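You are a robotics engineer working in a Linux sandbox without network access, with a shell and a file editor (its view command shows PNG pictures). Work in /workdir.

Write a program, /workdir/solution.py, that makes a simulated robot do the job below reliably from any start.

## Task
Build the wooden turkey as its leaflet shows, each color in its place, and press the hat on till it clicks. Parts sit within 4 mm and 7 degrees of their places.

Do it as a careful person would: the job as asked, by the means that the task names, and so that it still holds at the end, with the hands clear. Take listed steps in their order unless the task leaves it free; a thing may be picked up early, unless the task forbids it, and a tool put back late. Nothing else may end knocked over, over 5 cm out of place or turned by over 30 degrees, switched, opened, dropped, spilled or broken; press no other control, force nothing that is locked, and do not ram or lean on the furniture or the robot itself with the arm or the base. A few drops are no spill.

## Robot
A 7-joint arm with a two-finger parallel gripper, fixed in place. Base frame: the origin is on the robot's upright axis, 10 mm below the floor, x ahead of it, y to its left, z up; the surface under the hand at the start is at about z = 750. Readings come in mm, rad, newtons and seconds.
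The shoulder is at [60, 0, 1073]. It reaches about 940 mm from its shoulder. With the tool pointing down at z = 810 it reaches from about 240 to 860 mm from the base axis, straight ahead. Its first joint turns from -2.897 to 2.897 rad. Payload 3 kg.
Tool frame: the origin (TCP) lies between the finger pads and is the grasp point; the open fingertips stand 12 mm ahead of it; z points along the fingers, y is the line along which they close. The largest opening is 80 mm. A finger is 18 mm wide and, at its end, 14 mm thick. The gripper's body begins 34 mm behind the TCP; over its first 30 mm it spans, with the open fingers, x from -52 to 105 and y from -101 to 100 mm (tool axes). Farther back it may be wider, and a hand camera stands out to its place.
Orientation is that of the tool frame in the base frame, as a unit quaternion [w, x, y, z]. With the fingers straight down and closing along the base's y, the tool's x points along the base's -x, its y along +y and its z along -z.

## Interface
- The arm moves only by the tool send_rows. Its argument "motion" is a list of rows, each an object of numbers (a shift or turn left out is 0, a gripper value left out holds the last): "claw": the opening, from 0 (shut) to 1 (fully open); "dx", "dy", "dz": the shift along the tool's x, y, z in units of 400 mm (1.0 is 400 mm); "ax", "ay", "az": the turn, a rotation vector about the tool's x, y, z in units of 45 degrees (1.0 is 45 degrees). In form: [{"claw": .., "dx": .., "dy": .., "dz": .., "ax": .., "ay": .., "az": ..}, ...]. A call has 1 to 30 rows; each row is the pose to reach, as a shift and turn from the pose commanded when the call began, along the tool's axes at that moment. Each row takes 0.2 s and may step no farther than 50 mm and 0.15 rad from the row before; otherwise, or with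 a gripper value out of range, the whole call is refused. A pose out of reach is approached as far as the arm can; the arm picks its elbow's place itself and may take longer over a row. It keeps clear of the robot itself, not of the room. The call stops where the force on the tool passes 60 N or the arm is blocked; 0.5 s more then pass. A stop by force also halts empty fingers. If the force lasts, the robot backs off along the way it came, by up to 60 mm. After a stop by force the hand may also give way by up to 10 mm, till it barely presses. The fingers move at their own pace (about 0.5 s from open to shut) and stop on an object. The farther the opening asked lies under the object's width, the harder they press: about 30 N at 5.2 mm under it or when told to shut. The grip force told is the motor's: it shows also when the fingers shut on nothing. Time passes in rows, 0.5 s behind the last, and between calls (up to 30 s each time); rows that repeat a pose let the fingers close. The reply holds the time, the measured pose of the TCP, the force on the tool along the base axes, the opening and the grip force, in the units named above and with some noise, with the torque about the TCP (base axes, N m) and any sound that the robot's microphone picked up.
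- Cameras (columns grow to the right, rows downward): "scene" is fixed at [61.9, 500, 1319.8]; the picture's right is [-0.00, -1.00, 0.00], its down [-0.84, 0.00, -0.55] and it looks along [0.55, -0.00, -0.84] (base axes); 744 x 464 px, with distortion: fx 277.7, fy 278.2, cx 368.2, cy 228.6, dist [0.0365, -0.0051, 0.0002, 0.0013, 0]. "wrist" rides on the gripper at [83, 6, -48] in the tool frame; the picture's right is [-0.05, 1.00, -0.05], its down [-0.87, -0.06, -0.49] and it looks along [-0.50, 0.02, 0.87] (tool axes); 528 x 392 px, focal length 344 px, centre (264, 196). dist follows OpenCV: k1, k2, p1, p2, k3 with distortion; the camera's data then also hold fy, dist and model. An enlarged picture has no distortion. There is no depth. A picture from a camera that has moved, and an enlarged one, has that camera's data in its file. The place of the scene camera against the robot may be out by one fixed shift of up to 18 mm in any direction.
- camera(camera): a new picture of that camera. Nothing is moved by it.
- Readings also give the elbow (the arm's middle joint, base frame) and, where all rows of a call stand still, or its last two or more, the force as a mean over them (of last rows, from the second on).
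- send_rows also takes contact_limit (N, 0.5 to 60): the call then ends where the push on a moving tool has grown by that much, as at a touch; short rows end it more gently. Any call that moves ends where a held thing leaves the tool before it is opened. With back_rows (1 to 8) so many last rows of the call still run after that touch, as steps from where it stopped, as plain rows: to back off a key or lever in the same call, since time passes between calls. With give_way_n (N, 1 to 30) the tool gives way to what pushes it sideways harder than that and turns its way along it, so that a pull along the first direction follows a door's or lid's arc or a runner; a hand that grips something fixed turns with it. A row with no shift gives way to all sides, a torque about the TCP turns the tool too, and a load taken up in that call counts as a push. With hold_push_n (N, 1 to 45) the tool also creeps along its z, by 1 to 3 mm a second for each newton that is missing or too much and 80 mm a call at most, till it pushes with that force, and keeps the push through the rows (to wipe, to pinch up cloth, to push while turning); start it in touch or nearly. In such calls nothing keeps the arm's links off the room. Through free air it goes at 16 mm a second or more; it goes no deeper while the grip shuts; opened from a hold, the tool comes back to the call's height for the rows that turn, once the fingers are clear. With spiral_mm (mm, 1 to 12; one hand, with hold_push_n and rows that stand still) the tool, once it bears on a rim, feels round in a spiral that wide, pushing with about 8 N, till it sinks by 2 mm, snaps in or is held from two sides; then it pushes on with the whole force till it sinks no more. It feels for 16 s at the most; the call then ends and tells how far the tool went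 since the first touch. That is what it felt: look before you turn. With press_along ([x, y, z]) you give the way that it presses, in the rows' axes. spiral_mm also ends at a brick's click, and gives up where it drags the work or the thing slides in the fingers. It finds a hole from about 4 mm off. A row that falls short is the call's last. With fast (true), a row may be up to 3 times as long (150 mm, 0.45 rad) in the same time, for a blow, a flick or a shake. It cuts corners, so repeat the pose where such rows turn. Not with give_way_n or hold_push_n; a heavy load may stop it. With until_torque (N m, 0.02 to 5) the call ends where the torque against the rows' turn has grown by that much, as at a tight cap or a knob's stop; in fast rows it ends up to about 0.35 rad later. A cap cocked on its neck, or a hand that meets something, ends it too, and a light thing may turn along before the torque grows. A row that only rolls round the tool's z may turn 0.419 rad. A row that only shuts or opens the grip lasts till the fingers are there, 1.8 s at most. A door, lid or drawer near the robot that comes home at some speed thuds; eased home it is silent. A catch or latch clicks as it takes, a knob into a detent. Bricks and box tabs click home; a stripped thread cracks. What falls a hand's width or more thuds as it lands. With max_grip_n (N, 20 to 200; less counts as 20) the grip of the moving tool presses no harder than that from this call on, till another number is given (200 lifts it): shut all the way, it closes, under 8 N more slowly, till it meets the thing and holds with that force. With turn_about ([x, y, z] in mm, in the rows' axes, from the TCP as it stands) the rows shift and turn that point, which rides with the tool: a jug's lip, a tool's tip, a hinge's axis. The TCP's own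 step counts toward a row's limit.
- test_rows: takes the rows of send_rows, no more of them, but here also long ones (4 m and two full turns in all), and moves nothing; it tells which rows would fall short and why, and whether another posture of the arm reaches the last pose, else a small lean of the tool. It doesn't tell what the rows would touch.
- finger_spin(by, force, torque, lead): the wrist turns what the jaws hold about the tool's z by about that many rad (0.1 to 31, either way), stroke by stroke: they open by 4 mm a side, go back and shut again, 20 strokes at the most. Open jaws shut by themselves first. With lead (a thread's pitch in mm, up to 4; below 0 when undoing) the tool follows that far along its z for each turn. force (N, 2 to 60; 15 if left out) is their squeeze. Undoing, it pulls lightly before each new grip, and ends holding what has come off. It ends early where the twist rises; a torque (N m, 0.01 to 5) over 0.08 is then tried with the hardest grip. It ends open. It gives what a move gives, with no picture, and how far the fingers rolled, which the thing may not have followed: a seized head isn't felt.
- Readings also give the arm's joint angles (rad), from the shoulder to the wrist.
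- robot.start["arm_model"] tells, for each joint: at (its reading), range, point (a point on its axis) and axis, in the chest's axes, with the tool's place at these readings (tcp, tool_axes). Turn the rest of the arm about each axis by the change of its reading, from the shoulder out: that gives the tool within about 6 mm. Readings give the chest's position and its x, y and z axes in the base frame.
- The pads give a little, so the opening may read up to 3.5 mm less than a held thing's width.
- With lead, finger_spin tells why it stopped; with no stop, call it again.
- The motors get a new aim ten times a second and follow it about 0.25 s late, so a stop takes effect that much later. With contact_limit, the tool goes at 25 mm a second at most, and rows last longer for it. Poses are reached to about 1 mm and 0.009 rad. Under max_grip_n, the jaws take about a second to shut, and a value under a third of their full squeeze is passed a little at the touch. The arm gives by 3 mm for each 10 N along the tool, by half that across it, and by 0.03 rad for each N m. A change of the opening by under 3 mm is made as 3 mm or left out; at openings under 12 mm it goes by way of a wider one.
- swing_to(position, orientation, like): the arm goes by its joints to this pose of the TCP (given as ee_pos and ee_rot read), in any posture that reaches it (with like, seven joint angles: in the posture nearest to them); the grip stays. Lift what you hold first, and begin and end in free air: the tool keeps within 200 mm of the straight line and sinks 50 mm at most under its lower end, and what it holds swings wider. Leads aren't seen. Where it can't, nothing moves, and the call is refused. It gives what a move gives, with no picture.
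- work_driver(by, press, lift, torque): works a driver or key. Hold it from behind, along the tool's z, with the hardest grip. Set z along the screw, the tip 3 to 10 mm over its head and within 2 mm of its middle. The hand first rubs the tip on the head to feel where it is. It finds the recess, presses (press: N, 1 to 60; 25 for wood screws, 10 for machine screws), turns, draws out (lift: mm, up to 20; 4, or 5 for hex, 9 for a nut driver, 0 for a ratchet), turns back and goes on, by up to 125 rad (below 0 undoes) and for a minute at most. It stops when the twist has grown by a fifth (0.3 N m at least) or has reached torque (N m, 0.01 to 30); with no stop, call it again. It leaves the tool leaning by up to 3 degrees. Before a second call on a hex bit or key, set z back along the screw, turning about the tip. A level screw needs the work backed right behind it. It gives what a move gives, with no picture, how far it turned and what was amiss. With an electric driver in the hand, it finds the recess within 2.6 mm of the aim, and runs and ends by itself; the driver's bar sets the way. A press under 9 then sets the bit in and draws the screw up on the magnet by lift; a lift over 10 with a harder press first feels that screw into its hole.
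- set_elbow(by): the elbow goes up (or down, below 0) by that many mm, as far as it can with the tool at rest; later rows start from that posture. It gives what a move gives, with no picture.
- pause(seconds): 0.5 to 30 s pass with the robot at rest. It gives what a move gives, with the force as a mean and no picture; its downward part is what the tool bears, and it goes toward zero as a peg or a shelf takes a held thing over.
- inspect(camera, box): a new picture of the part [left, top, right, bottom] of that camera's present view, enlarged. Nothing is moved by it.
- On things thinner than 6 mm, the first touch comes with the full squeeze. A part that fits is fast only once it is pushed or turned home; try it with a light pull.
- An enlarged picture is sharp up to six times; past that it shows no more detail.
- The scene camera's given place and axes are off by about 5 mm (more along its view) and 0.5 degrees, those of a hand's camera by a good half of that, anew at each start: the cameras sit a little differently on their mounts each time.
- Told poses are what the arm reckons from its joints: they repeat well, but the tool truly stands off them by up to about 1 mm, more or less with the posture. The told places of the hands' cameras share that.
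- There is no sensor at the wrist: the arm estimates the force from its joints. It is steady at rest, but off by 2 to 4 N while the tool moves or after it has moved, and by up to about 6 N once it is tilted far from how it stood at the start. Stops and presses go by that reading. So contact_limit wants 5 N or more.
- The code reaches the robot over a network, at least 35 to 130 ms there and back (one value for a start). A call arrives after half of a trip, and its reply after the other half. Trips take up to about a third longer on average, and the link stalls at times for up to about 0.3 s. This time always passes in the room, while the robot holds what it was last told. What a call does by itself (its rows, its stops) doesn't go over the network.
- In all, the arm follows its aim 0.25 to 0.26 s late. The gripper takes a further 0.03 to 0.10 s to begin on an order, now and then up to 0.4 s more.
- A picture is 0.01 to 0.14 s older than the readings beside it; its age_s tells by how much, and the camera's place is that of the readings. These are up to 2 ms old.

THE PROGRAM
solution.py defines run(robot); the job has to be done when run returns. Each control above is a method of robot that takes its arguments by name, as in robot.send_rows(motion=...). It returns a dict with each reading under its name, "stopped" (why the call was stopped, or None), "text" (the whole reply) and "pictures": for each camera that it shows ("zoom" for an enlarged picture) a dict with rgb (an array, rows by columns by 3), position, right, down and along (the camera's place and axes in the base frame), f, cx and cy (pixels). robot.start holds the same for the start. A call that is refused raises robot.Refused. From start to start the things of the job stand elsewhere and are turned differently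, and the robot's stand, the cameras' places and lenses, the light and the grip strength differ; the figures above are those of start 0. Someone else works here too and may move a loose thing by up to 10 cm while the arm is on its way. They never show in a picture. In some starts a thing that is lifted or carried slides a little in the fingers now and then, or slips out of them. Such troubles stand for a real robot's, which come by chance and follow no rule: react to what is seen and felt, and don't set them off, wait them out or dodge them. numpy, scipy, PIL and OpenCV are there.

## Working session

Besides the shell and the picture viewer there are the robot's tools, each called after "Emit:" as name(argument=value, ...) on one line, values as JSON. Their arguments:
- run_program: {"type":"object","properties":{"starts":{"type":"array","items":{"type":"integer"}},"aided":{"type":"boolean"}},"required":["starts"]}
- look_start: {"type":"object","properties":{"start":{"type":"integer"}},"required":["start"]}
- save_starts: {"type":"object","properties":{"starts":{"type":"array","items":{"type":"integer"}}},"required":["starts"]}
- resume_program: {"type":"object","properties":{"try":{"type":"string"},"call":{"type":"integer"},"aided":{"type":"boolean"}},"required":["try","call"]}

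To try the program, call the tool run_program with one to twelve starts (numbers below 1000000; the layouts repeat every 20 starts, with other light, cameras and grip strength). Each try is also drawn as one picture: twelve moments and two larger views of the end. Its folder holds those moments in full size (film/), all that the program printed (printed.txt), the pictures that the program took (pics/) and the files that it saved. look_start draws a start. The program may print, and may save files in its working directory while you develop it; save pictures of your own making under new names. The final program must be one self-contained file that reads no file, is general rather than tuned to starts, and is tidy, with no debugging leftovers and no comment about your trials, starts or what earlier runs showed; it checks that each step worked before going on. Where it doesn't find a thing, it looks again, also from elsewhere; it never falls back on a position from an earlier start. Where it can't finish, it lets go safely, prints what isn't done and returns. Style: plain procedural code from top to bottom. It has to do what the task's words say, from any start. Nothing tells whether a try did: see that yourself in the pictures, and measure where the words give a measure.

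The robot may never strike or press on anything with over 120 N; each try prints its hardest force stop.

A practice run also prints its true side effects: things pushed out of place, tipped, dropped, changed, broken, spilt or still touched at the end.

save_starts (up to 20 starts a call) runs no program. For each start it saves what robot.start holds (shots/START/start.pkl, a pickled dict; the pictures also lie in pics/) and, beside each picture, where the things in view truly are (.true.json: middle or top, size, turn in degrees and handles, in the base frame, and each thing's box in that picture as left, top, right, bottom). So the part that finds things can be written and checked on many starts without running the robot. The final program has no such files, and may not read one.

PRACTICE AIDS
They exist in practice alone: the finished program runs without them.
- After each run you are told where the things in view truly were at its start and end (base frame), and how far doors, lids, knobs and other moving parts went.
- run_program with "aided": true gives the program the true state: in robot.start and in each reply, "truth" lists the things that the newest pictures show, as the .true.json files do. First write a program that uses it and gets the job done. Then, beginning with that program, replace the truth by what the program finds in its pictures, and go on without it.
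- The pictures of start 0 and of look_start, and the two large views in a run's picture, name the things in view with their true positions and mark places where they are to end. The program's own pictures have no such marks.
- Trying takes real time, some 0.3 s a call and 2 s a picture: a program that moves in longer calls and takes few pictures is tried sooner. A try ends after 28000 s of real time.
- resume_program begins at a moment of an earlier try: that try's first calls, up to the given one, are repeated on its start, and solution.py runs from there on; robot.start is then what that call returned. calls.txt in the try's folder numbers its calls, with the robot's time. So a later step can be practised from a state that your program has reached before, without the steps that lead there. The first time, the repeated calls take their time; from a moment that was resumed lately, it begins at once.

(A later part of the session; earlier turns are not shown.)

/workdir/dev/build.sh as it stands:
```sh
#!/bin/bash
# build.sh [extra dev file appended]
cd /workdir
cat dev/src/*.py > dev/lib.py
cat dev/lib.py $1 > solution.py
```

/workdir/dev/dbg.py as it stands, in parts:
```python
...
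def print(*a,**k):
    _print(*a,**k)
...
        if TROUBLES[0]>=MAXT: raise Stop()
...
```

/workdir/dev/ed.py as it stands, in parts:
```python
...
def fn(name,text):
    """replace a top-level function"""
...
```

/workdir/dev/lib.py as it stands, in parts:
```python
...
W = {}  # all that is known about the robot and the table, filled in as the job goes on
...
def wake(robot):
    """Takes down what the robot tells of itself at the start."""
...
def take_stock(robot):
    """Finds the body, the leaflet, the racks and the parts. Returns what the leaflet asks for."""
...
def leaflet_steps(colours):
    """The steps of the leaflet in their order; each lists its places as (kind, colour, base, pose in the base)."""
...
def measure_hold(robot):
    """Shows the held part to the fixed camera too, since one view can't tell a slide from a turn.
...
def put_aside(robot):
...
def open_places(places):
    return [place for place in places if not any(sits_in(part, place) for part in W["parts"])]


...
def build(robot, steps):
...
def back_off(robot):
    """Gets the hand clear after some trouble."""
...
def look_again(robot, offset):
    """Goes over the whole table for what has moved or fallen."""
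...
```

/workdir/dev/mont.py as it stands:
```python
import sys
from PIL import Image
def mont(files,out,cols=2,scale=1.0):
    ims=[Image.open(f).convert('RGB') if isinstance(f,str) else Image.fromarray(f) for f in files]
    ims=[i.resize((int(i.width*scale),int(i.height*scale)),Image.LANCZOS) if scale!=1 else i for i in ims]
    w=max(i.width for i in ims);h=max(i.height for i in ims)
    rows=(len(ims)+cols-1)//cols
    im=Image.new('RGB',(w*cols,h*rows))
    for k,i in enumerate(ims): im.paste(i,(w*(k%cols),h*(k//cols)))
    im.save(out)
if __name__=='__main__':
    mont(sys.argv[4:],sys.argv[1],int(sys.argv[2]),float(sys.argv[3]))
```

```bash
cd /workdir; cat dev/src/6_work.py; sed -n 62,86p dev/src/4_find.py
```

```text
# ---------------------------------------------------------------- handling parts

LOOSE, RIDING, FLAT = (3, 3, 0.7, 1.5, 1.5, 4), (1, 1, 1, 2, 2, 2), (4, 4, 0.5, 0.1, 0.1, 2)  # spreads of a fit
RIMS = {"body": 17.5, "holder": 9.5, "peg": 7.0, "head": 5.0}  # a part that stops higher over its seat has missed it
ASIDES = ((2, 0), (-2, 0), (1, 1.8), (-1, -1.8), (-1, 1.8), (1, -1.8))  # where it is then tried


def place_at(thing, pose):
    thing["pose"] = pose
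    if thing["base"]:
        thing["within"] = inverse(thing["base"]["pose"]) @ pose
    known_things()


def follow(thing, pictures, reach, spread, changes=(np.eye(4),)):
    """Fits anew a thing that may have shifted by so much, after one of some changes. False where it is seen to be gone."""
    others, poses = neighbours(thing, thing["pose"]), [thing["pose"] @ change for change in changes]
    if sum(len(outline(thing, picture, 160, blockers(picture, others))[0]) for picture in pictures) < 20:
        return True
    starts = (thing["pose"], search(thing, pictures, poses, reach, 1.4, 1.2, others)[0][1])
    fits = [refine(dict(thing, pose=pose), pictures, spread, others, reaches=(3, 2, 1.2)) for pose in starts]
    pose, share = fits[int(fits[1][1] > fits[0][1] + 0.05)]
    if share > 0.4:
        place_at(thing, pose)
    return share > 0.4


def close_pictures(robot, spot, radius, bearing, ways=((-55, 38), (0, 22), (55, 38))):
    views = [view_pose(spot, bearing + aside, slant, 150 + 1.2 * radius) for aside, slant in ways]
    return look_from(robot, views, ball(spot, radius, 8))


def turkey_pictures(robot, aside):
    return close_pictures(robot, key_of(W["body"]) + (0, 0, 15), 135, heading(W["body"]["pose"][:, 1]) + aside,
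                          ((-60, 36), (0, 40), (60, 36), (180, 22)))


def other_poses(part):
    """Groups of poses that a part seen from afar may have instead."""
    kind, pose, centre = part["kind"], part["pose"], shift(middle_of(part))
    if kind == "head" and lean(pose) > 15:
        pivot = sized(shift(0, 0, BALL))
        level = pose @ pivot @ turn(z=heading(pose[2]))
        return [[level @ turn(y=tip) @ turn(z=roll) @ inverse(pivot) for roll in range(0, 360, 15)] for tip in (-10, 0, 10)]
    propped = [centre @ turn(*way) @ inverse(centre) @ pose for way in lathe(((14, 0), (28, 0)), 10)]
    return [propped] + [[resting(kind, turned, key_of(part)) for turned in turns] for turns in ways_to_rest(kind)]


def examine(robot, part):
    """Finds from near just how a loose part stands or lies."""
    pictures = close_pictures(robot, middle_of(part), shape(part["kind"])["radius"] + 15, heading(middle_of(part)))
    others, fits = neighbours(part, part["pose"]), []
    for poses in [[part["pose"]]] + other_poses(part):
        merit, pose = settle(part, search(part, pictures, poses, 8, 2, 1.5, others)[0][1], pictures)
        fits.append((merit + 0.03 * (lean(pose) < 5), pose))
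    merit, pose = max(fits, key=lambda fit: fit[0])
    if merit < 0.3:
        raise RuntimeError(f"the {name_of(part)} is not where it was")
    place_at(part, pose)
    for holder in of_kind("holder"):
        if 20 < distance(holder["pose"], pose) < 120:
            follow(holder, pictures, 4, FLAT)


def fetch(robot, plan):
    """Takes hold of a part and lifts it out of where it is."""
    part, width, (joints, way) = plan["part"], plan["width"], plan["take"]
    W["failed"].append(tool_on(part, plan["grasp"]))  # till it has worked
    set_grip(robot, width + SLACK + sway(part))
    travel(robot, tool_on(part, plan["grasp"]) @ shift(0, 0, -HOVER), joints)
    W["retreat"] = W["aim"]
    for back in (32, 0):
        if not follow(part, [look(robot, corners_of(part))], 4, FLAT if lean(part["pose"]) > 89 else LOOSE):
            raise RuntimeError(f"the {name_of(part)} is not under the hand")
        goal = tool_on(part, plan["grasp"]) @ shift(0, 0, -back)
        if not try_move(robot, goal, 2.5 + back / 3, contact_limit=9):
            if distance(W["tool"], goal) > 3.5:
                raise RuntimeError(f"something is in the way to the {name_of(part)}")
            move(robot, shift(0, 0, 0.8) @ W["tool"])
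    off = apply(inverse(W["tool"]), W["aim"][:3, 3]) * (1, 0, 1)
    set_grip(robot, 0, 28 if part["kind"] == "pumpkin" else 70)
    if not max(1.5, width - 4.5) < W["opening"] < width + 3:
        raise RuntimeError(f"the fingers missed the {name_of(part)}")
    W.update({"held": part, "in hand": shift(off) @ inverse(W["aim"]) @ squared(part),
              "retreat": shift(way) @ W["aim"], "unsure": False, "misses": 0})
    part["base"] = part["seat"] = None
    move(robot, shift(unit(way) * SLOT_DEPTH) @ W["aim"], 3, contact_limit=20)
    move(robot, W["retreat"], 15)
    W["failed"].pop()
    check_hold(look(robot, room_of(part, 8)), -0.03)


def slip_turns():
    """How a part may have turned between the fingers, in the tool's frame."""
    rocks = (0,) if W["opening"] < 7 else (-12, 0, 12)
    return [turn(x=rock) @ turn(y=a) for a in range(-20, 21, 4) for rock in rocks]


def check_hold(picture, margin=0.06):
    """Sees how the held part sits between the fingers; it may have slid or turned there."""
    part, tool, picture = W["held"], W["tool"], dict(picture, load=[])
    others = neighbours(part, part["pose"])
    spread = (0.7, 0.3, 0.7, 0.7, 2, 0.7) if W["opening"] < 7 else (1, 0.5, 1, 2, 2, 2)
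    sinking = -unit(tool[2, :3] * (1, 0, 1))
    slips = [tool @ turned @ W["in hand"] for turned in slip_turns()]
    slips += [tool @ shift(way * far) @ W["in hand"] for way in (sinking, -W["in hand"][:3, 2] * (1, 0, 1))
              for far in range(-6, 25, 3)]
    if part["kind"] == "head":
        slips += [part["pose"] @ turn(z=a) for a in range(-24, 25, 6)]
    starts = [part["pose"]] + [pose for _, pose in search(part, [picture], slips, probe=1.5, others=others)[:2]]
    fits = [refine(dict(part, pose=pose), [picture], spread, others, tool) for pose in starts]
    pose, share = max(fits, key=lambda fit: fit[1] + 0.08 * (fit is fits[0]))
    if share > max(0.6, refine(part, [picture], (0.01,) * 6, others, reaches=(1.2,))[1] + margin):
        W["unsure"] |= np.linalg.norm(corners_of(part) - corners_of(dict(part, pose=pose)), axis=1).max() > 2.5
        part["pose"], W["in hand"] = pose, inverse(tool) @ pose


def side_view(part, picture):
    """The pose in which the fixed camera seems to show the held part, or None."""
    tool, ahead = picture["tool"], unit(middle_of(part) - eye(picture)[:3, 3])
    slips = [shift(ahead * depth) @ tool @ turned @ W["in hand"] for depth in (-16, 0, 16) for turned in slip_turns()]
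    pose, share = max((refine(dict(part, pose=pose), [picture], (9, 9, 9, 2, 5, 2), frame=tool)
                       for _, pose in search(part, [picture], slips, 42, 2)[:4]), key=lambda fit: fit[1])
    return pose if share > 0.4 else None


def fit_hold(part, sights):
    """The part's pose in the hand that agrees best with all its (picture, seeming pose)."""
    values, held = np.zeros(12), W["in hand"]
    matches = [(found, pose) for picture, pose in sights for found in match(dict(part, pose=pose), [picture], 1.5, ())]

    def errors_of(v):
        return np.concatenate([misfit([found], found[0]["tool"] @ nudge(v) @ held @ inverse(pose), W["mount"], nudge(v[6:]))
                               for found, pose in matches])

    loose = 1 if W["opening"] < 7 else 8
    for width in (40, 12, 4, 2):
        values = solve(errors_of, values, (15, loose / 2, 15, loose, 15, loose, 14, 14, 14, 0.5, 0.5, 0.5),
                       np.concatenate([found[4] for found, _ in matches]), width)
    return nudge(values) @ held


def measure_hold(robot):
    """Shows the held part to the fixed camera too, since one view can't tell a slide from a turn.
    Two poses of the hand tell the part's place in it from the error in that camera's place."""
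    part, sights = W["held"], []
    W.update(retreat=None, unsure=False)
    for tool in showing_poses():
        travel(robot, tool)
        near, W["unsure"] = dict(look(robot, room_of(part, 12)), load=[]), False
        check_hold(near)
        far = dict(look(robot, room_of(part, 40), "scene"), load=[])
        sights += [(near, part["pose"]), (far, side_view(part, far))]
    if sights and not W["unsure"] and all(pose is not None for _, pose in sights):
        W["in hand"] = fit_hold(part, sights)
        part["pose"] = W["tool"] @ W["in hand"]


def check_base(robot, base, pictures):
    """Sees the held part and what it is to go on in one picture, so that the camera's errors cancel.
    The picture joins the given ones, which were taken since the last touch. Tells whether all is in its place."""
    seen = base if not base or base["kind"] == "holder" else W["body"]
    points = [corners_of(thing) for thing in (W["held"], base) if thing and thing is not W["body"]]
    pictures.append(look(robot, np.vstack(points + [ball(key_of(W["body"]), 65, 8)] * (seen is W["body"]))))
    check_hold(pictures[-1])
    if seen and not follow(seen, pictures, 8, FLAT if seen is W["body"] else (0.4,) * 6):
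        return False
    return not base or base["kind"] != "head" or follow(base, pictures, 3, RIDING)


def press(robot, out, force, rest):
    """Presses the held part toward its seat, and eases off again to the force that was felt at rest."""
    if force > 45:
        try_move(robot, shift(-out * force / 2.5) @ W["aim"], 1, contact_limit=force)
    else:
        along = (-out @ W["aim"][:3, :3]).tolist()
        note(robot.send_rows(motion=[{"dz": 0.0}] * 15, hold_push_n=force, press_along=along))
    for _ in range(6):
        push = W["force"] @ out - rest
        if push < 3:
            break
        try_move(robot, shift(out * 0.35 * push) @ W["aim"], 2)
    W["aim"] = W["tool"]


def goal_of(plan):
    return pose_at(plan["base"], plan["within"])


def to_go(plan):
    return goal_of(plan)[:3, 3] - plan["part"]["pose"][:3, 3]


def over(plan, way):
    return shift(way) @ goal_of(plan) @ inverse(W["in hand"])


def line_up(robot, plan, out, pictures):
    """Brings the held part just over its seat, by sight. Tells whether all is ready to set it in."""
    for _ in range(3):
        if not try_move(robot, over(plan, out * NEAR), 5, contact_limit=9):
            return False
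        if not check_base(robot, plan["base"], pictures):
            return False
        if W["unsure"] or np.linalg.norm(to_go(plan) + out * NEAR) < 2:
            break
    return not W["unsure"]


def lower(robot, plan, out, seat, height):
    """Lowers the tool from a height toward a pose, till the part bears. Returns how far that is from home."""
    if try_move(robot, shift(out * height) @ seat, 2, contact_limit=7):
        try_move(robot, shift(-out) @ seat, 1.2, contact_limit=7)
    return -to_go(plan) @ out


def set_in(robot, plan, out):
    """Sets the held part into its seat, and feels for that where it is upright. Tells whether it is home."""
    base, rest, W["clicked"] = plan["base"], W["force"] @ out, False
    across = goal_of(plan)[:3, 1::-1]
    seat = shift(to_go(plan) + W["tool"][:3, 3] - W["aim"][:3, 3]) @ W["aim"]
    if W["misses"] > 1:
        seat = shift(across @ ASIDES[(W["misses"] - 2) % len(ASIDES)]) @ seat
    short = lower(robot, plan, out, seat, NEAR - 5)
    if not base:
        return short < 12
    rim = RIMS[base["kind"]]
    for aside in ASIDES:
        if rim < short < rim + 8 and out[2] > 0.95:
            try_move(robot, shift(out * 4) @ W["aim"], 2)
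            short = lower(robot, plan, out, shift(across @ aside) @ seat, short + 4)
    if 2 < short < rim:
        try_move(robot, shift(-out * short) @ W["aim"], 1.2, contact_limit=11)
    if base["kind"] == "head":
        for force in (44, 56):
            if not W["clicked"] and -to_go(plan) @ out < 4.5:
                press(robot, out, force, rest)
        return W["clicked"]
    if base is W["body"] and -to_go(plan) @ out < 3.5:
        check_base(robot, base, [])
    return -to_go(plan) @ out < 3.5 and np.linalg.norm(to_go(plan)) < 7


def put(robot, plan):
    """Brings the held part to a place, sets it in and lets it go. Keeps hold of it where that fails."""
    part, base, (joints, way), pictures = W["held"], plan["base"], plan["leave"], []
    out, W["retreat"] = unit(way), None
    travel(robot, raised(over(plan, way), over(plan, way)[2, 3] + ABOVE), joints)
    if not check_base(robot, base, pictures):
        raise RuntimeError(f"the {name_of(base)} is not where it was")
    if W["unsure"]:
        return
    W["retreat"] = W["aim"]
    move(robot, over(plan, way), 5, contact_limit=12)
    W["retreat"] = W["aim"]
    if line_up(robot, plan, out, pictures) and set_in(robot, plan, out):
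        if base and base["kind"] != "holder":
            part.update(base=base, seat=(base, plan["within"]))
        place_at(part, goal_of(plan))
        if base and base["kind"] == "head":  # the two are one piece from now on
            W.update({"hat is on": True, "shapes": {}, "things": [t for t in W["things"] if t is not part]})
        let_go(robot, plan["width"])
    else:
        W.update(unsure=True, misses=W["misses"] + 1)
        back = max(np.linalg.norm(way), NEAR + 12) + to_go(plan) @ out
        try_move(robot, shift(out * back) @ W["aim"], 3, contact_limit=20)


def let_go(robot, width):
    W.update(held=None, retreat=W["aim"] @ shift(0, 0, -HOVER))
    set_grip(robot, width + SLACK)
    if not try_move(robot, W["retreat"], 4, contact_limit=12):
        move(robot, W["retreat"], 4, contact_limit=12)
    W["retreat"] = None


def put_aside(robot):
    part = W["held"]
    for places in waiting_places(part):
        plan = best_move(part, places, surroundings(part), {})
        if plan:
            return put(robot, plan)
    raise RuntimeError(f"there is no room to put the {name_of(part)} down")


# ---------------------------------------------------------------- the job

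def is_home(part):
    """Whether a part sits as it should in the seat that it was put in."""
    if not part["base"] or part["pose"] is None:
        return False
    off = shift(0, 0, -15) @ inverse(part["seat"][1]) @ part["within"] @ shift(0, 0, 15)
    return np.linalg.norm(off[:3, 3]) < 2.7 and lean(off) < 6


def sits_in(part, place):
    return is_home(part) and part["base"] is place[2] and distance(part["seat"][1], place[3]) < 1


def open_places(places):
    return [place for place in places if not any(sits_in(part, place) for part in W["parts"])]


def next_move(parts, place):
    for direct in (True, False):
        plans = [plan for plan in (plan_for(part, *place[2:], direct) for part in parts) if plan]
        best = min(plans, key=lambda plan: plan["cost"], default=None)
        if best and (best["cost"] < EASY or not direct):
            return best
    raise RuntimeError(f"no way was found to bring a {place[1]} {place[0]} to its place")


def advance(robot, place):
    """Moves a part to a place, or to where it can be taken better."""
    if W["held"]:
        if W["unsure"]:
            measure_hold(robot)
        if (W["held"]["kind"], W["held"]["colour"]) != place[:2] or W["misses"] > 5:
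            return put_aside(robot)
        return put(robot, next_move([W["held"]], place))
    parts = [part for part in of_kind(place[0]) if part["colour"] == place[1] and not is_home(part)]
    parts = [part for part in parts if part["base"]] or parts
    if not parts:
        raise RuntimeError(f"no {place[1]} {place[0]} was found")
    part = parts[0] if len(parts) == 1 else next_move(parts, place)["part"]
    if not part["base"]:
        examine(robot, part)
    plan = next_move([part], place)
    stand = plan["base"]
    if stand and stand["kind"] == "holder":
        if not follow(stand, close_pictures(robot, middle_of(stand), 35, heading(middle_of(stand))), 8, FLAT):
            raise RuntimeError("a holder is not where it was")
    fetch(robot, plan)
    if not W["unsure"]:
        put(robot, plan)


def check_turkey(robot):
    """Looks the turkey over, twice where something seems amiss, and notes how each part sits on it."""
    pictures, mounted = [], [thing for thing in W["things"] if thing["seat"]]
    play = [shift(0, 0, z + 11) @ turn(x=a, y=b) @ shift(0, 0, -11)
            for z in range(0, 21, 4) for a in ((0,) if z else (0, -2.3, 2.3)) for b in (0, -3, 3)]
    for aside in (0, 28):
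        pictures += turkey_pictures(robot, aside)
        if not follow(W["body"], pictures, 10, FLAT):
            raise RuntimeError("the body is not where it was")
        for part in mounted:
            part["base"], part["within"] = part["seat"]
        for part in mounted:
            known_things()
            if part["pose"] is None or not follow(part, pictures, 3, (2.5, 2.5, 2, 3, 3, 3), play):
                part["pose"] = part["base"] = None
        if all(is_home(part) for part in mounted):
            break
    for part in mounted:
        part["seat"] = part["seat"] if part["base"] else None


def find_body_again(robot):
    """Measures the body from its rough pose, in which front and back may be mixed up."""
    body, pictures, centre = W["body"], turkey_pictures(robot, 0), shift(key_of(W["body"]))
    fits = []
    for half_turn in (0, 180):
        poses = [centre @ turn(z=half_turn + a) @ inverse(centre) @ body["pose"] for a in range(-12, 13, 3)]
        others = neighbours(body, poses[4])
        for _, pose in search(body, pictures, poses, 16, 1.5, 1.2, others)[:2]:
            fits.append(refine(dict(body, pose=pose), pictures, FLAT, neighbours(body, pose), reaches=(3, 2, 1.2)))
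    pose, share = max(fits, key=lambda fit: fit[1])
    if share < 0.45:
        raise RuntimeError("the body is not where it was thought to be")
    place_at(body, pose)


def bring_near(robot, steps):
    """Shifts the body where the hand would not get to all its places."""
    push = best_push(steps)
    if push:
        length, tool, way = push
        set_grip(robot, 36)
        travel(robot, shift(way * -12 + (0, 0, HOVER)) @ tool)
        W["retreat"] = W["aim"]
        move(robot, shift(way * -12) @ tool, 5, contact_limit=10)
        try_move(robot, shift(way * length) @ tool, 5.6, contact_limit=25)
        W["retreat"] = shift(way * -12 + (0, 0, HOVER)) @ W["aim"]
        move(robot, shift(way * -12) @ W["aim"])
        move(robot, W["retreat"], 15)
        W["retreat"] = None
        place_at(W["body"], shift(way * (way @ (W["aim"] - tool)[:3, 3] + 12)) @ W["body"]["pose"])
        find_body_again(robot)


def build(robot, steps):
    due = []
    if not W["held"]:
        bring_near(robot, steps)
    for step in steps:
        due += step
        for _ in range(10 + 3 * len(step)):
            if not open_places(due):
                break
            advance(robot, open_places(due)[0])
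            if not open_places(due):
                check_turkey(robot)
        if open_places(due):
            raise RuntimeError("a part does not stay in its place")


def back_off(robot):
    """Gets the hand clear after some trouble."""
    note(robot.pause(seconds=1.0))
    if not W["held"] and W["reply"]["grasp_force"] > 5:
        set_grip(robot, max(13, W["opening"] + 7))
    if W["retreat"] is not None:
        try_move(robot, W["retreat"], 4, contact_limit=25)
    W.update(retreat=None, unsure=True)


def look_again(robot, offset):
    """Goes over the whole table for what has moved or fallen."""
    pictures = survey(robot, offset)
    for thing in of_kind("body") + of_kind("rack") + of_kind(*KIT):
        if thing is not W["held"] and not thing["base"]:
            place_at(thing, confirmed_pose(thing, pictures))
    if W["body"]["pose"] is None and not find(W["body"], pictures):
        raise RuntimeError("the body was not found")
    find_body_again(robot)
    if len(of_kind("rack")) < 2:
        find_racks(pictures)
    check_turkey(robot)
    for part in W["parts"]:
        if part["pose"] is None:
            find(part, pictures)


def run(robot):
    wake(robot)
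    steps, troubles = [], (RuntimeError, ValueError, robot.Refused)
    for attempt in range(16):
        try:
            if attempt:
                back_off(robot)
            if steps:
                look_again(robot, (0, 7, -7)[attempt % 3])
            else:
                steps = leaflet_steps(take_stock(robot))
            build(robot, steps)
            return print("The turkey is built.")
        except troubles as trouble:
            print("Trouble:", trouble)
    try:
        back_off(robot)
        if W["held"]:
            put_aside(robot)
    except troubles as trouble:
        print("Trouble:", trouble)
    left = [f"{colour} {kind}" for kind, colour, _, _ in open_places(sum(steps, []))]
    print("Not done:", ", ".join(left) if steps else "the whole turkey")
def best_views(pictures, spot, count=5):
    seeing = [picture for picture in pictures if in_sight(picture, spot[None])[0]]
    return sorted(seeing, key=lambda picture: -pixels_per_mm(picture, spot))[:count]


def neighbours(thing, pose):
    """What may hide a thing that has some pose, with what rides on it."""
    spot, before = middle_of(dict(thing, pose=pose)), thing["pose"]
    thing["pose"] = pose
    found = [dict(other) for other in known_things(thing, W["held"]) if other["kind"] not in ("rack", "leaflet")
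             and np.linalg.norm(middle_of(other) - spot) < 130 + shape(other["kind"])["radius"]]
    thing["pose"] = before
    known_things()
    return found


def settle(thing, pose, pictures):
    """Fits a thing from a rough pose. Returns how well the pictures bear it out, and the pose."""
    others, trials, fits = neighbours(thing, pose), [(1, pose, (6, 6, W["table doubt"], 0.1, 0.1, 4))], []
    if thing["kind"] in KIT:
        trials = [(1, pose, (4, 4, 2, 2, 2, 8) if lean(pose) < 10 else (4, 4, 4, 8, 8, 8))]
    if thing["kind"] in ("hat", "pumpkin"):  # it may be propped on the edge of a rack
        trials.append((0.93, pose, (5, 5, 5, 15, 15, 15)))
    if thing["kind"] in BLADES and abs(pose[2, 1]) > 0.95:
        flat = resting(thing["kind"], turn(z=heading(pose[:, 2]) + 90) @ turn(x=90), key_of(dict(thing, pose=pose)))
```

```bash
cd /workdir; cat dev/dbg.py; cat dev/ed.py; cat dev/res.sh dev/lg.sh; ls; ls runs 2>/dev/null | tail -30; cat dev/t_plan.py
```

```text
# ======== dev wrapper
import pickle,time,traceback,copy,sys
np.set_printoptions(precision=2,suppress=True,linewidth=200)
LOG=open('log.txt','w');RECF=open('rec.pkl','wb');NP=[0];TROUBLES=[0];MAXT=4
def L(*a): print(f"[{W.get('reply',{}).get('time',0):.0f}|{time.process_time():.0f}]",*a,file=LOG,flush=True)
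def snap(): return dict(W,shapes={},lenses=None,clutter=None,reply=None)
def dpose(a,b):
    d=inverse(a)@b;return np.r_[d[:3,3],np.degrees(rotation_vector(d))].round(1)
def wrap(name):
    def deco(g):
        f=globals()[name];globals()[name]=lambda *a,**k:g(f,*a,**k)
    return deco
TRUTH=[None]
@wrap('look')
def _(f,robot,*a,**k):
    p=f(robot,*a,**k);p['n']=NP[0];NP[0]+=1
    pickle.dump((dict(p,maps={},rgb=cv2.imencode('.jpg',p['rgb'],[1,97,cv2.IMWRITE_JPEG_SAMPLING_FACTOR,cv2.IMWRITE_JPEG_SAMPLING_FACTOR_444])[1]),snap(),TRUTH[0],[x.name for x in traceback.extract_stack() if x.name not in('_','<lambda>')][-4:]),RECF);RECF.flush();return p
@wrap('note')
def _(f,reply,target=None):
    a=f(reply,target)
    extra={k:v for k,v in reply.items() if k not in KEYS0 and not k.startswith('stopped')}
    if target is not None and (reply['stopped'] or np.linalg.norm(W['force'])>6 or distance(target,W['tool'])>1.3) or extra and reply['time']>0:
        L('   mv',None if target is None else (W['tool'][:3,3]-target[:3,3]).round(1),'F',W['force'],reply['stopped'] and reply['stopped'][:70],extra or '')
    return a
KEYS0={'time',"joints allow a turn about the tool's z of",'ee_pos','ee_rot','wrist_force','ft_torque','gripper_width','grasp_force','joint angles','elbow','chest position','chest axes','stopped','text','pictures','truth','mean force','mean_force'}
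@wrap('find')
def _(f,t,P):
    r=f(t,P);L('find',t['kind'],t['colour'],round(t['merit'],2),r and (middle_of(t).round(),round(lean(t['pose']))));return r
SH=[]
@wrap('refine')
def _(f,*a,**k):
    r=f(*a,**k);SH.append(round(float(r[1]),2));return r
@wrap('follow')
def _(f,t,P,*a):
    p0=t['pose'];SH.clear();r=f(t,P,*a);(t['kind']!='holder' or len(P)<3) and L('  follow',name_of(t),[p['n'] for p in P],SH,dpose(p0,t['pose']),'' if r else 'NO');return r
@wrap('check_hold')
def _(f,p,*a):
    p0=W['held']['pose'];SH.clear();r=f(p,*a);L('  hold',p['n'],SH,dpose(p0,W['held']['pose']),'w',W['opening'],'UNSURE'*int(W['unsure']));return r
def terr():
    h=W['held']
    if not TRUTH[0] or not h: return ''
    t=min(TRUTH[0],key=lambda t:np.linalg.norm(t['centre']-middle_of(h)))
    return f"true-est {((t['centre']-middle_of(h))@W['tool'][:3,:3]).round(1)} tilt {t['tilt']} {lean(h['pose']):.1f}"
@wrap('measure_hold')
def _(f,robot):
    p0=W['in hand'];f(robot);L('MEASURE',NP[0]-1,SH[-3:],dpose(np.eye(4),W['in hand']@inverse(p0)),terr(),'UNSURE'*int(W['unsure']))
@wrap('set_in')
def _(f,robot,plan,out):
    e=terr();r=f(robot,plan,out);L('  set_in',r,(-to_go(plan)@goal_of(plan)[:3,:3]).round(1),e);return r
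@wrap('lower')
def _(f,*a):
    r=f(*a);r>2 and L('  lower short',round(r,1));return r
@wrap('examine')
def _(f,robot,t):
    p0=t['pose'];ME.clear();f(robot,t);L('EXAMINE',name_of(t),NP[0]-1,ME,dpose(p0,t['pose']),'at',middle_of(t).round(1),'lean',round(lean(t['pose']),1))
@wrap('fetch')
def _(f,robot,m):
    T=tool_on(m['part'],m['grasp']);L('FETCH call',CALLS[0],name_of(m['part']),'cost',round(m['cost'],1),'w',round(m['width'],1),'tilt',round(180-lean(T)),'to',m['base'] and m['base']['kind']);f(robot,m)
@wrap('put')
def _(f,robot,m):
    save();L('PUT call',CALLS[0],name_of(m['part']),'cost',round(m['cost'],1),'to',m['base'] and m['base']['kind']);f(robot,m)
@wrap('advance')
def _(f,*a):
    save();L('ADV call',CALLS[0]);f(*a)
@wrap('best_push')
def _(f,steps):
    r=f(steps);L('PUSHBODY',r and r[0]);return r
@wrap('find_body_again')
def _(f,robot):
    p0=W['body']['pose'];SH.clear();f(robot);L('BODY',NP[0]-1,SH,dpose(p0,W['body']['pose']))
@wrap('settle')
def _(f,*a):
    r=f(*a);ME.append(round(float(r[0]),2));return r
ME=[]
@wrap('let_go')
def _(f,robot,*a):
    L('  release F',W['force']);f(robot,*a)
@wrap('take_stock')
def _(f,robot):
    if 'ans' not in W: W['ans']=f(robot)
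    print(' '.join(''.join(c[0] for c in v) for v in W['ans'].values()),round(W['scale'],3));pickle.dump(dict(W,shapes={}),open('w0.pkl','wb'));return W['ans']
def save(): pickle.dump(dict(W,shapes={},lenses={k:dict(v,rgb=v['rgb'].shape) for k,v in W['lenses'].items()},reply=None),open(f'w_{CALLS[0]}.pkl','wb'))
class Stop(BaseException): pass
_print=print
def print(*a,**k):
    _print(*a,**k)
    if a and isinstance(a[0],str) and a[0]=='Trouble:':
        L('TROUBLE call',CALLS[0],a[1],W['opening'],[x.name+':'+str(x.lineno) for x in traceback.extract_tb(sys.exc_info()[2]) if x.name not in('_','<lambda>')]);TROUBLES[0]+=1
        if TROUBLES[0]>=MAXT: raise Stop()
CALLS=[0]
@wrap('run')
def _(f,robot0):
    class R:
        start=robot0.start;Refused=robot0.Refused
        def __getattr__(s,k):
            g=getattr(robot0,k)
            def h(**kw):
                CALLS[0]+=1
                try: r=g(**kw)
                except robot0.Refused as e: CALLS[0]-=1;L('REFUSED',k,str(e)[:200],kw.get('position'),kw.get('like'));raise
                if k=='inspect': TRUTH[0]=r.get('truth')
                if 'hold_push_n' in kw: L('  PUSH',kw['hold_push_n'],' | '.join(l for l in r['text'].split('\n') if not l.startswith(('joint','chest','elbow','ee_rot','time'))))
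                return r
            return h
    try: f(R())
    except Stop: pass
    except Exception: print(traceback.format_exc()[-700:])
    L('END')

RESUME=None
@wrap('wake')
def _(f,robot):
    if not RESUME: return f(robot)
    W.clear();W.update(pickle.load(open(f'/workdir/runs/{RESUME[0]}/w_{RESUME[1]}.pkl','rb')));[v.update(rgb=np.zeros(v['rgb'],np.uint8)) for v in W['lenses'].values()];CALLS[0]=RESUME[1];W['reply']={};note(robot.pause(seconds=.5))
@wrap('calibrate')
def _(f,*a):
    r=f(*a);L('CAL',round(float(r),2));return r
def sub(n,a,b):
    import glob
    f=glob.glob(f'/workdir/dev/src/{n}_*.py')[0] if isinstance(n,int) else n
    s=open(f).read();assert s.count(a)==1,(f,a,s.count(a));open(f,'w').write(s.replace(a,b))
def fn(name,text):
    """replace a top-level function"""
    import glob,re
    for f in glob.glob('/workdir/dev/src/*.py'):
        s=open(f).read();m=re.search(r'^def '+name+r'\(.*?(?=^\S|\Z)',s+'',re.S|re.M)
        if m:
            e=re.search(r'\n[^\s)]',s[m.start():]);end=m.start()+1+e.start() if e else len(s)
            old=s[m.start():end];tail=old[len(old.rstrip('\n')):]
            open(f,'w').write(s[:m.start()]+(text.strip('\n')+tail if text else '')+s[end:]);return
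    raise KeyError(name)
#!/bin/bash
cd /workdir; dev/build.sh dev/dbg.py; echo "RESUME=('$1',$2)" >> solution.py; [ -n "$3" ] && cat $3 >> solution.py; true
#!/bin/bash
# lg.sh run [from to]  (sim seconds)
awk -v a=${2:-0} -v b=${3:-99999} '{t=substr($1,2)+0; if(t>=a&&t<=b)print}' /workdir/runs/$1/log.txt | sed -E "s/\{\"joints allow[^]]*\]\}//; s/  +/ /g; s/\[ /[/g; s/ \]/]/g" | cut -c1-${4:-260}
bak
dev
pics
runs
shots
solution.py
start0
view
025_start60
025_start62
025_start64
025_start65
025_start66
025_start70
026_start60
026_start62
026_start64
026_start70
027_start81
027_start87
027_start88
027_start89
027_start90
027_start91
028_start91
029_start91
030_start88
031_start88
032_start93
032_start94
032_start95
032_start96
032_start97
032_start98
033_start95
033_start98
034_start81
034_start91
from why import *
for s in sys.argv[1:]:
    steps=loadw(s);t0=time.time();c=fewest_choices(steps);push=best_push(steps);out=f'[{c}'
    if push: W['body']['pose']=shift(push[2]*push[0])@W['body']['pose'];out+=f' push{push[0]} {fewest_choices(steps)}'
    out+=f' {time.time()-t0:.0f}s]'
    for step in steps:
        for place in step:
            kind,col,base,within=place
            for k in range(4):
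                known_things();parts=[p for p in W['parts'] if p['kind']==kind and p['colour']==col and not p['base']]
                try: m=next_move([p for p in parts if p['pose'] is not None],place)
                except RuntimeError:
                    out+=f' {kind[:2]}:FAIL';parts[0].update(base=base,within=within);known_things();break
                p=m['part'];T=tool_on(p,m['grasp']);G=inverse(squared(p))@T
                goal=m['base']['pose']@m['within'] if m['base'] else m['within']
                out+=f" {kind[:2]}{'' if m['base'] is base else '*'}:{m['cost']:.1f}"+(f"(w{m['width']:.0f},{180-lean(T):.0f},{180-lean(goal@G):.0f},{hand_room(goal@G,m['width']+SLACK,surroundings(p)):.0f})" if m['cost']>4.5 else '')
                p['pose']=goal
                if m['base'] is base: p.update(base=base,within=m['within']);break
    print(s,out,round(time.time()-t0),flush=True)
```

```bash
cd /workdir/dev; cat > /tmp/e.py <<'EOF'
from ed import *
fn('run','''
def give_up(robot, steps, troubles):
    """Puts down what is held and tells what is not done."""
    for _ in range(5):
        with contextlib.suppress(*troubles):
            back_off(robot)
            if W["held"]:
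                measure_hold(robot)
                put_aside(robot)
        if not W["held"]:
            break
    left = [f"{colour} {kind}" for kind, colour, _, _ in open_places(sum(steps, []))]
    print("Not done:", ", ".join(left) or ("the last check" if steps else "the whole turkey"))


def run(robot):
    wake(robot)
    steps, troubles = [], (RuntimeError, ValueError, robot.Refused)
    for attempt in range(16):
        try:
            if attempt:
                back_off(robot)
            if steps:
                look_again(robot, (0, 7, -7)[attempt % 3])
            else:
                steps = leaflet_steps(take_stock(robot))
            build(robot, steps)
            print("The turkey is built.")
            return
        except troubles as trouble:
            print("Trouble:", trouble)
    give_up(robot, steps, troubles)
''')
EOF
PYTHONPATH=$PYTHONPATH:. python /tmp/e.py; cd ..; sed -i 's/MAXT=4/MAXT=20/' dev/dbg.py; dev/build.sh dev/dbg.py; cat dev/why.py | head -30; ls dev
cd dev; export OMP_NUM_THREADS=1 OPENBLAS_NUM_THREADS=1; (timeout 550 python t_plan.py w0 w1 w2 w3 w4 w5 > /tmp/p1.txt 2>&1 &) ; timeout 550 python t_plan.py w12 w19 w8 w10 w11 w15 > /tmp/p2.txt 2>&1; sleep 5; cat /tmp/p1.txt /tmp/p2.txt
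```

```text
from common import *
def loadw(s):
    if s[0]=='w': w=pickle.load(open(f'dev/world/{s[1:]}.pkl','rb'));ans=w['ans']
    elif s.isdigit(): w,ans=pickle.load(open(f'dev/w_{s}.pkl','rb'))
    else: w=pickle.load(open(f'runs/{s}/w0.pkl','rb'));ans=w['ans']
    W.clear();W.update({'tones':{},'failed':[]},**w);W['shapes']={};'bearing' in W or W.update(bearing=heading(W['body bearing']))
    for g,(x,y) in zip(W['pegs'],PEGS): g['within']=sized(shift(x,y,PLATE_TOP))
    r=W['arm']['range']
    if r[0,0]<-2.77: r+=(.06,-.06);r[2]=(-1.1,1.1);r[3,0]=.62
    r[3,0]=.68
    return leaflet_steps(ans)
def mount_upto(steps,k):
    for kind,col,base,within in sum(steps[:k],[]):
        p=[p for p in W['parts'] if p['kind']==kind and p['colour']==col and not p['base']][0];p.update(base=base,within=within)
    known_things()
def culprit(tool,op,part):
    res=[(hand_room(tool,op,cKDTree(np.zeros((1,3)))),'ground/fence'),(hand_room(tool,op,cKDTree(W['clutter']))+.01,'clutter')]
    for t in known_things(part):
        if t['kind']!='rack': res.append((hand_room(tool,op,cKDTree(apply(t['pose'],shape('large')['cloud']*(.78,0,1)) if t['kind']=='large' and t['base'] else cloud_of(t)))+.02,t['kind']))
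    r=min(res);return f"{r[1]}{r[0]:.0f}"
def why(tool,op,ways,part,around):
    c=stop_cost(tool,op,ways,around,{})[0]
    if c<np.inf: return f'OK{c:.1f}'+culprit(tool,op,part)
    if hand_room(tool,op,around)<=1.5: return 'hit '+culprit(tool,op,part)
    j=posture_for(tool)
    if j is None: return 'reach'
    if arm_room(j,around)<5: return f'arm{arm_room(j,around):.0f}'
    for tag,way in (('back',tool[:3,2]*-HOVER),('out',ways[-1])):
        h=shift(way)@tool
        if posture_for(raised(h,h[2,3]+50),j) is None or posture_for(h,j) is None: return tag+' reach'
base.py
build.sh
cal11.pkl
cal9.pkl
cal_20.pkl
cal_21.pkl
cal_22.pkl
cal_23.pkl
cal_24.pkl
cal_25.pkl
cal_26.pkl
cal_27.pkl
cal_28.pkl
cal_29.pkl
cal_9.pkl
collect.py
colors.py
common.py
dbg.py
drop.py
ed.py
fit2.py
fit3.py
fitbody.py
held.py
leafrect.py
lg.sh
lib.py
mkw.py
mont.py
reach.py
res.sh
show.py
slides.py
src
stock.py
t1.py
t_body.py
t_cal.py
t_clutter.py
t_f2.py
t_f3.py
t_f4.py
t_find.py
t_hand.py
t_leaf.py
t_lying.py
t_ortho.py
t_peg.py
t_plan.py
t_rack.py
t_shape.py
t_tone.py
t_tour.py
unwrap.py
w_50.pkl
w_51.pkl
w_52.pkl
w_53.pkl
w_54.pkl
w_55.pkl
w_56.pkl
w_57.pkl
w_58.pkl
w_59.pkl
why.py
world
x1.py
x2.py
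Traceback (most recent call last):
  File "/workdir/dev/t_plan.py", line 3, in <module>
    steps=loadw(s);t0=time.time();c=fewest_choices(steps);push=best_push(steps);out=f'[{c}'
  File "/workdir/dev/why.py", line 3, in loadw
    if s[0]=='w': w=pickle.load(open(f'dev/world/{s[1:]}.pkl','rb'));ans=w['ans']
                                ~~~~^^^^^^^^^^^^^^^^^^^^^^^^^^^^^^^
FileNotFoundError: [Errno 2] No such file or directory: 'dev/world/0.pkl'
Traceback (most recent call last):
  File "/workdir/dev/t_plan.py", line 3, in <module>
    steps=loadw(s);t0=time.time();c=fewest_choices(steps);push=best_push(steps);out=f'[{c}'
  File "/workdir/dev/why.py", line 3, in loadw
    if s[0]=='w': w=pickle.load(open(f'dev/world/{s[1:]}.pkl','rb'));ans=w['ans']
                                ~~~~^^^^^^^^^^^^^^^^^^^^^^^^^^^^^^^
FileNotFoundError: [Errno 2] No such file or directory: 'dev/world/12.pkl'
```

```bash
cd /workdir; ls dev/world; cat dev/common.py | head -20; export OMP_NUM_THREADS=1 OPENBLAS_NUM_THREADS=1; (timeout 500 python dev/t_plan.py 032_start93 032_start94 032_start95 027_start88 > /tmp/p1.txt 2>&1 &) ; timeout 500 python dev/t_plan.py 032_start96 032_start97 027_start89 027_start90 > /tmp/p2.txt 2>&1; sleep 20; cat /tmp/p1.txt /tmp/p2.txt
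```

```text
40.pkl
41.pkl
42.pkl
43.pkl
44.pkl
50.pkl
51.pkl
52.pkl
53.pkl
54.pkl
55.pkl
56.pkl
57.pkl
58.pkl
59.pkl
import sys,pickle,time; sys.path.insert(0,'/workdir/dev')
import lib
from lib import *
from mont import mont
np.set_printoptions(precision=2,suppress=True,linewidth=180)
def reset():
    W.clear();W.update(shapes={},scale=.96,mount=np.eye(4),neutral=np.array([-.06,-.03,4.65]))
def rough_neutral(pics):
    t=np.vstack([tone_of(cv2.resize(p['rgb'][:290],None,fx=.2,fy=.2,interpolation=cv2.INTER_AREA)).reshape(-1,3) for p in pics])
    s=t[:,0]+t[:,1];lo,hi=np.percentile(s,(2,12));W['neutral']=np.median(t[(s>lo)&(s<hi)],0)
def draw(p,things,k=1,crop=None,others=()):
    im=cv2.resize(p['rgb'],None,fx=k,fy=k,interpolation=cv2.INTER_CUBIC);im=np.clip(im*(120/im.mean()),0,255).astype(np.uint8)
    for t in things:
        if t['pose'] is None: continue
        X,n,tn=outline(t,p,120,blockers(p,others))
        for q in project(p,X): cv2.circle(im,tuple(np.int32(((q+.5)*k-.5)*16)),14,(0,255,0),-1,shift=4)
    if crop:
        c=project(p,middle_of(things[0]))*k;im=cv2.getRectSubPix(im,(crop,crop),(float(c[0]),float(c[1])))
    return im
def true_pose(t): return shift(t['centre'][0],t['centre'][1],t['foot_top_z'][0])@turn(z=t['yaw'])
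032_start93 [7 7s] la:0.4 la:1.1 la:0.1 la:0.8 la:0.8 sm:1.7 sm:2.9 sm:1.9 sm:3.4 wi:1.7 wi:5.9(w6,30,88,7) he*:4.5 he:0.7 ha:0.0 pu:3.5 pu:4.3 52
032_start94 [7 5s] la:0.4 la:1.8 la:0.1 la:1.1 la:1.0 sm:2.3 sm:1.8 sm:2.1 sm:4.1 wi:1.6 wi:2.0 he*:5.0(w22,20,62,17) he:1.1 ha:0.8 pu:3.4 pu:5.1(w6,16,16,9) 58
032_start95 [6 6s] la:6.6(w44,34,61,40) la:0.3 la:1.6 la:0.1 la:0.7 sm:2.7 sm:2.1 sm:3.8 sm:3.4 wi:2.9 wi:2.0 he*:4.2 he:0.9 ha:0.0 pu:3.3 pu:3.5 57
027_start88 [4 5s] la:0.5 la:0.4 la:0.2 la:0.1 la:0.9 sm:2.2 sm:1.7 sm:2.1 sm:3.5 wi:2.5 wi:3.9 he*:6.2(w21,26,62,18) he:0.5 ha:0.0 pu:3.4 pu:4.5(w7,16,16,6) 43
032_start96 [8 5s] la:0.8 la:0.3 la:0.3 la:0.1 la:0.8 sm:2.7 sm:1.7 sm:2.1 sm:3.5 wi:3.1 wi:1.6 he*:3.9 he:0.8 ha:0.0 pu:4.0 pu:3.3 57
032_start97 [8 5s] la:4.1 la:0.3 la:1.8 la:0.1 la:0.8 sm:2.6 sm:1.5 sm:3.6 sm:3.5 wi:2.7 wi:1.9 he*:3.9 he:0.5 ha:0.0 pu:3.3 pu:3.5 58
027_start89 [8 5s] la:6.8(w45,34,61,40) la:0.3 la:2.4 la:0.1 la:0.9 sm:3.2 sm:2.2 sm:4.3 sm:3.5 wi:3.1 wi:1.8 he*:3.9 he:1.7 ha:0.1 pu:3.8 pu:3.3 67
027_start90 [8 5s] la:2.4 la:0.5 la:0.3 la:0.2 la:1.3 sm:1.7 sm:2.4 sm*:3.2 sm:2.0 sm:3.5 wi:2.1 wi*:3.3 wi:2.3 he*:4.4 he:1.0 ha:0.2 pu:3.3 pu:3.3 97
```

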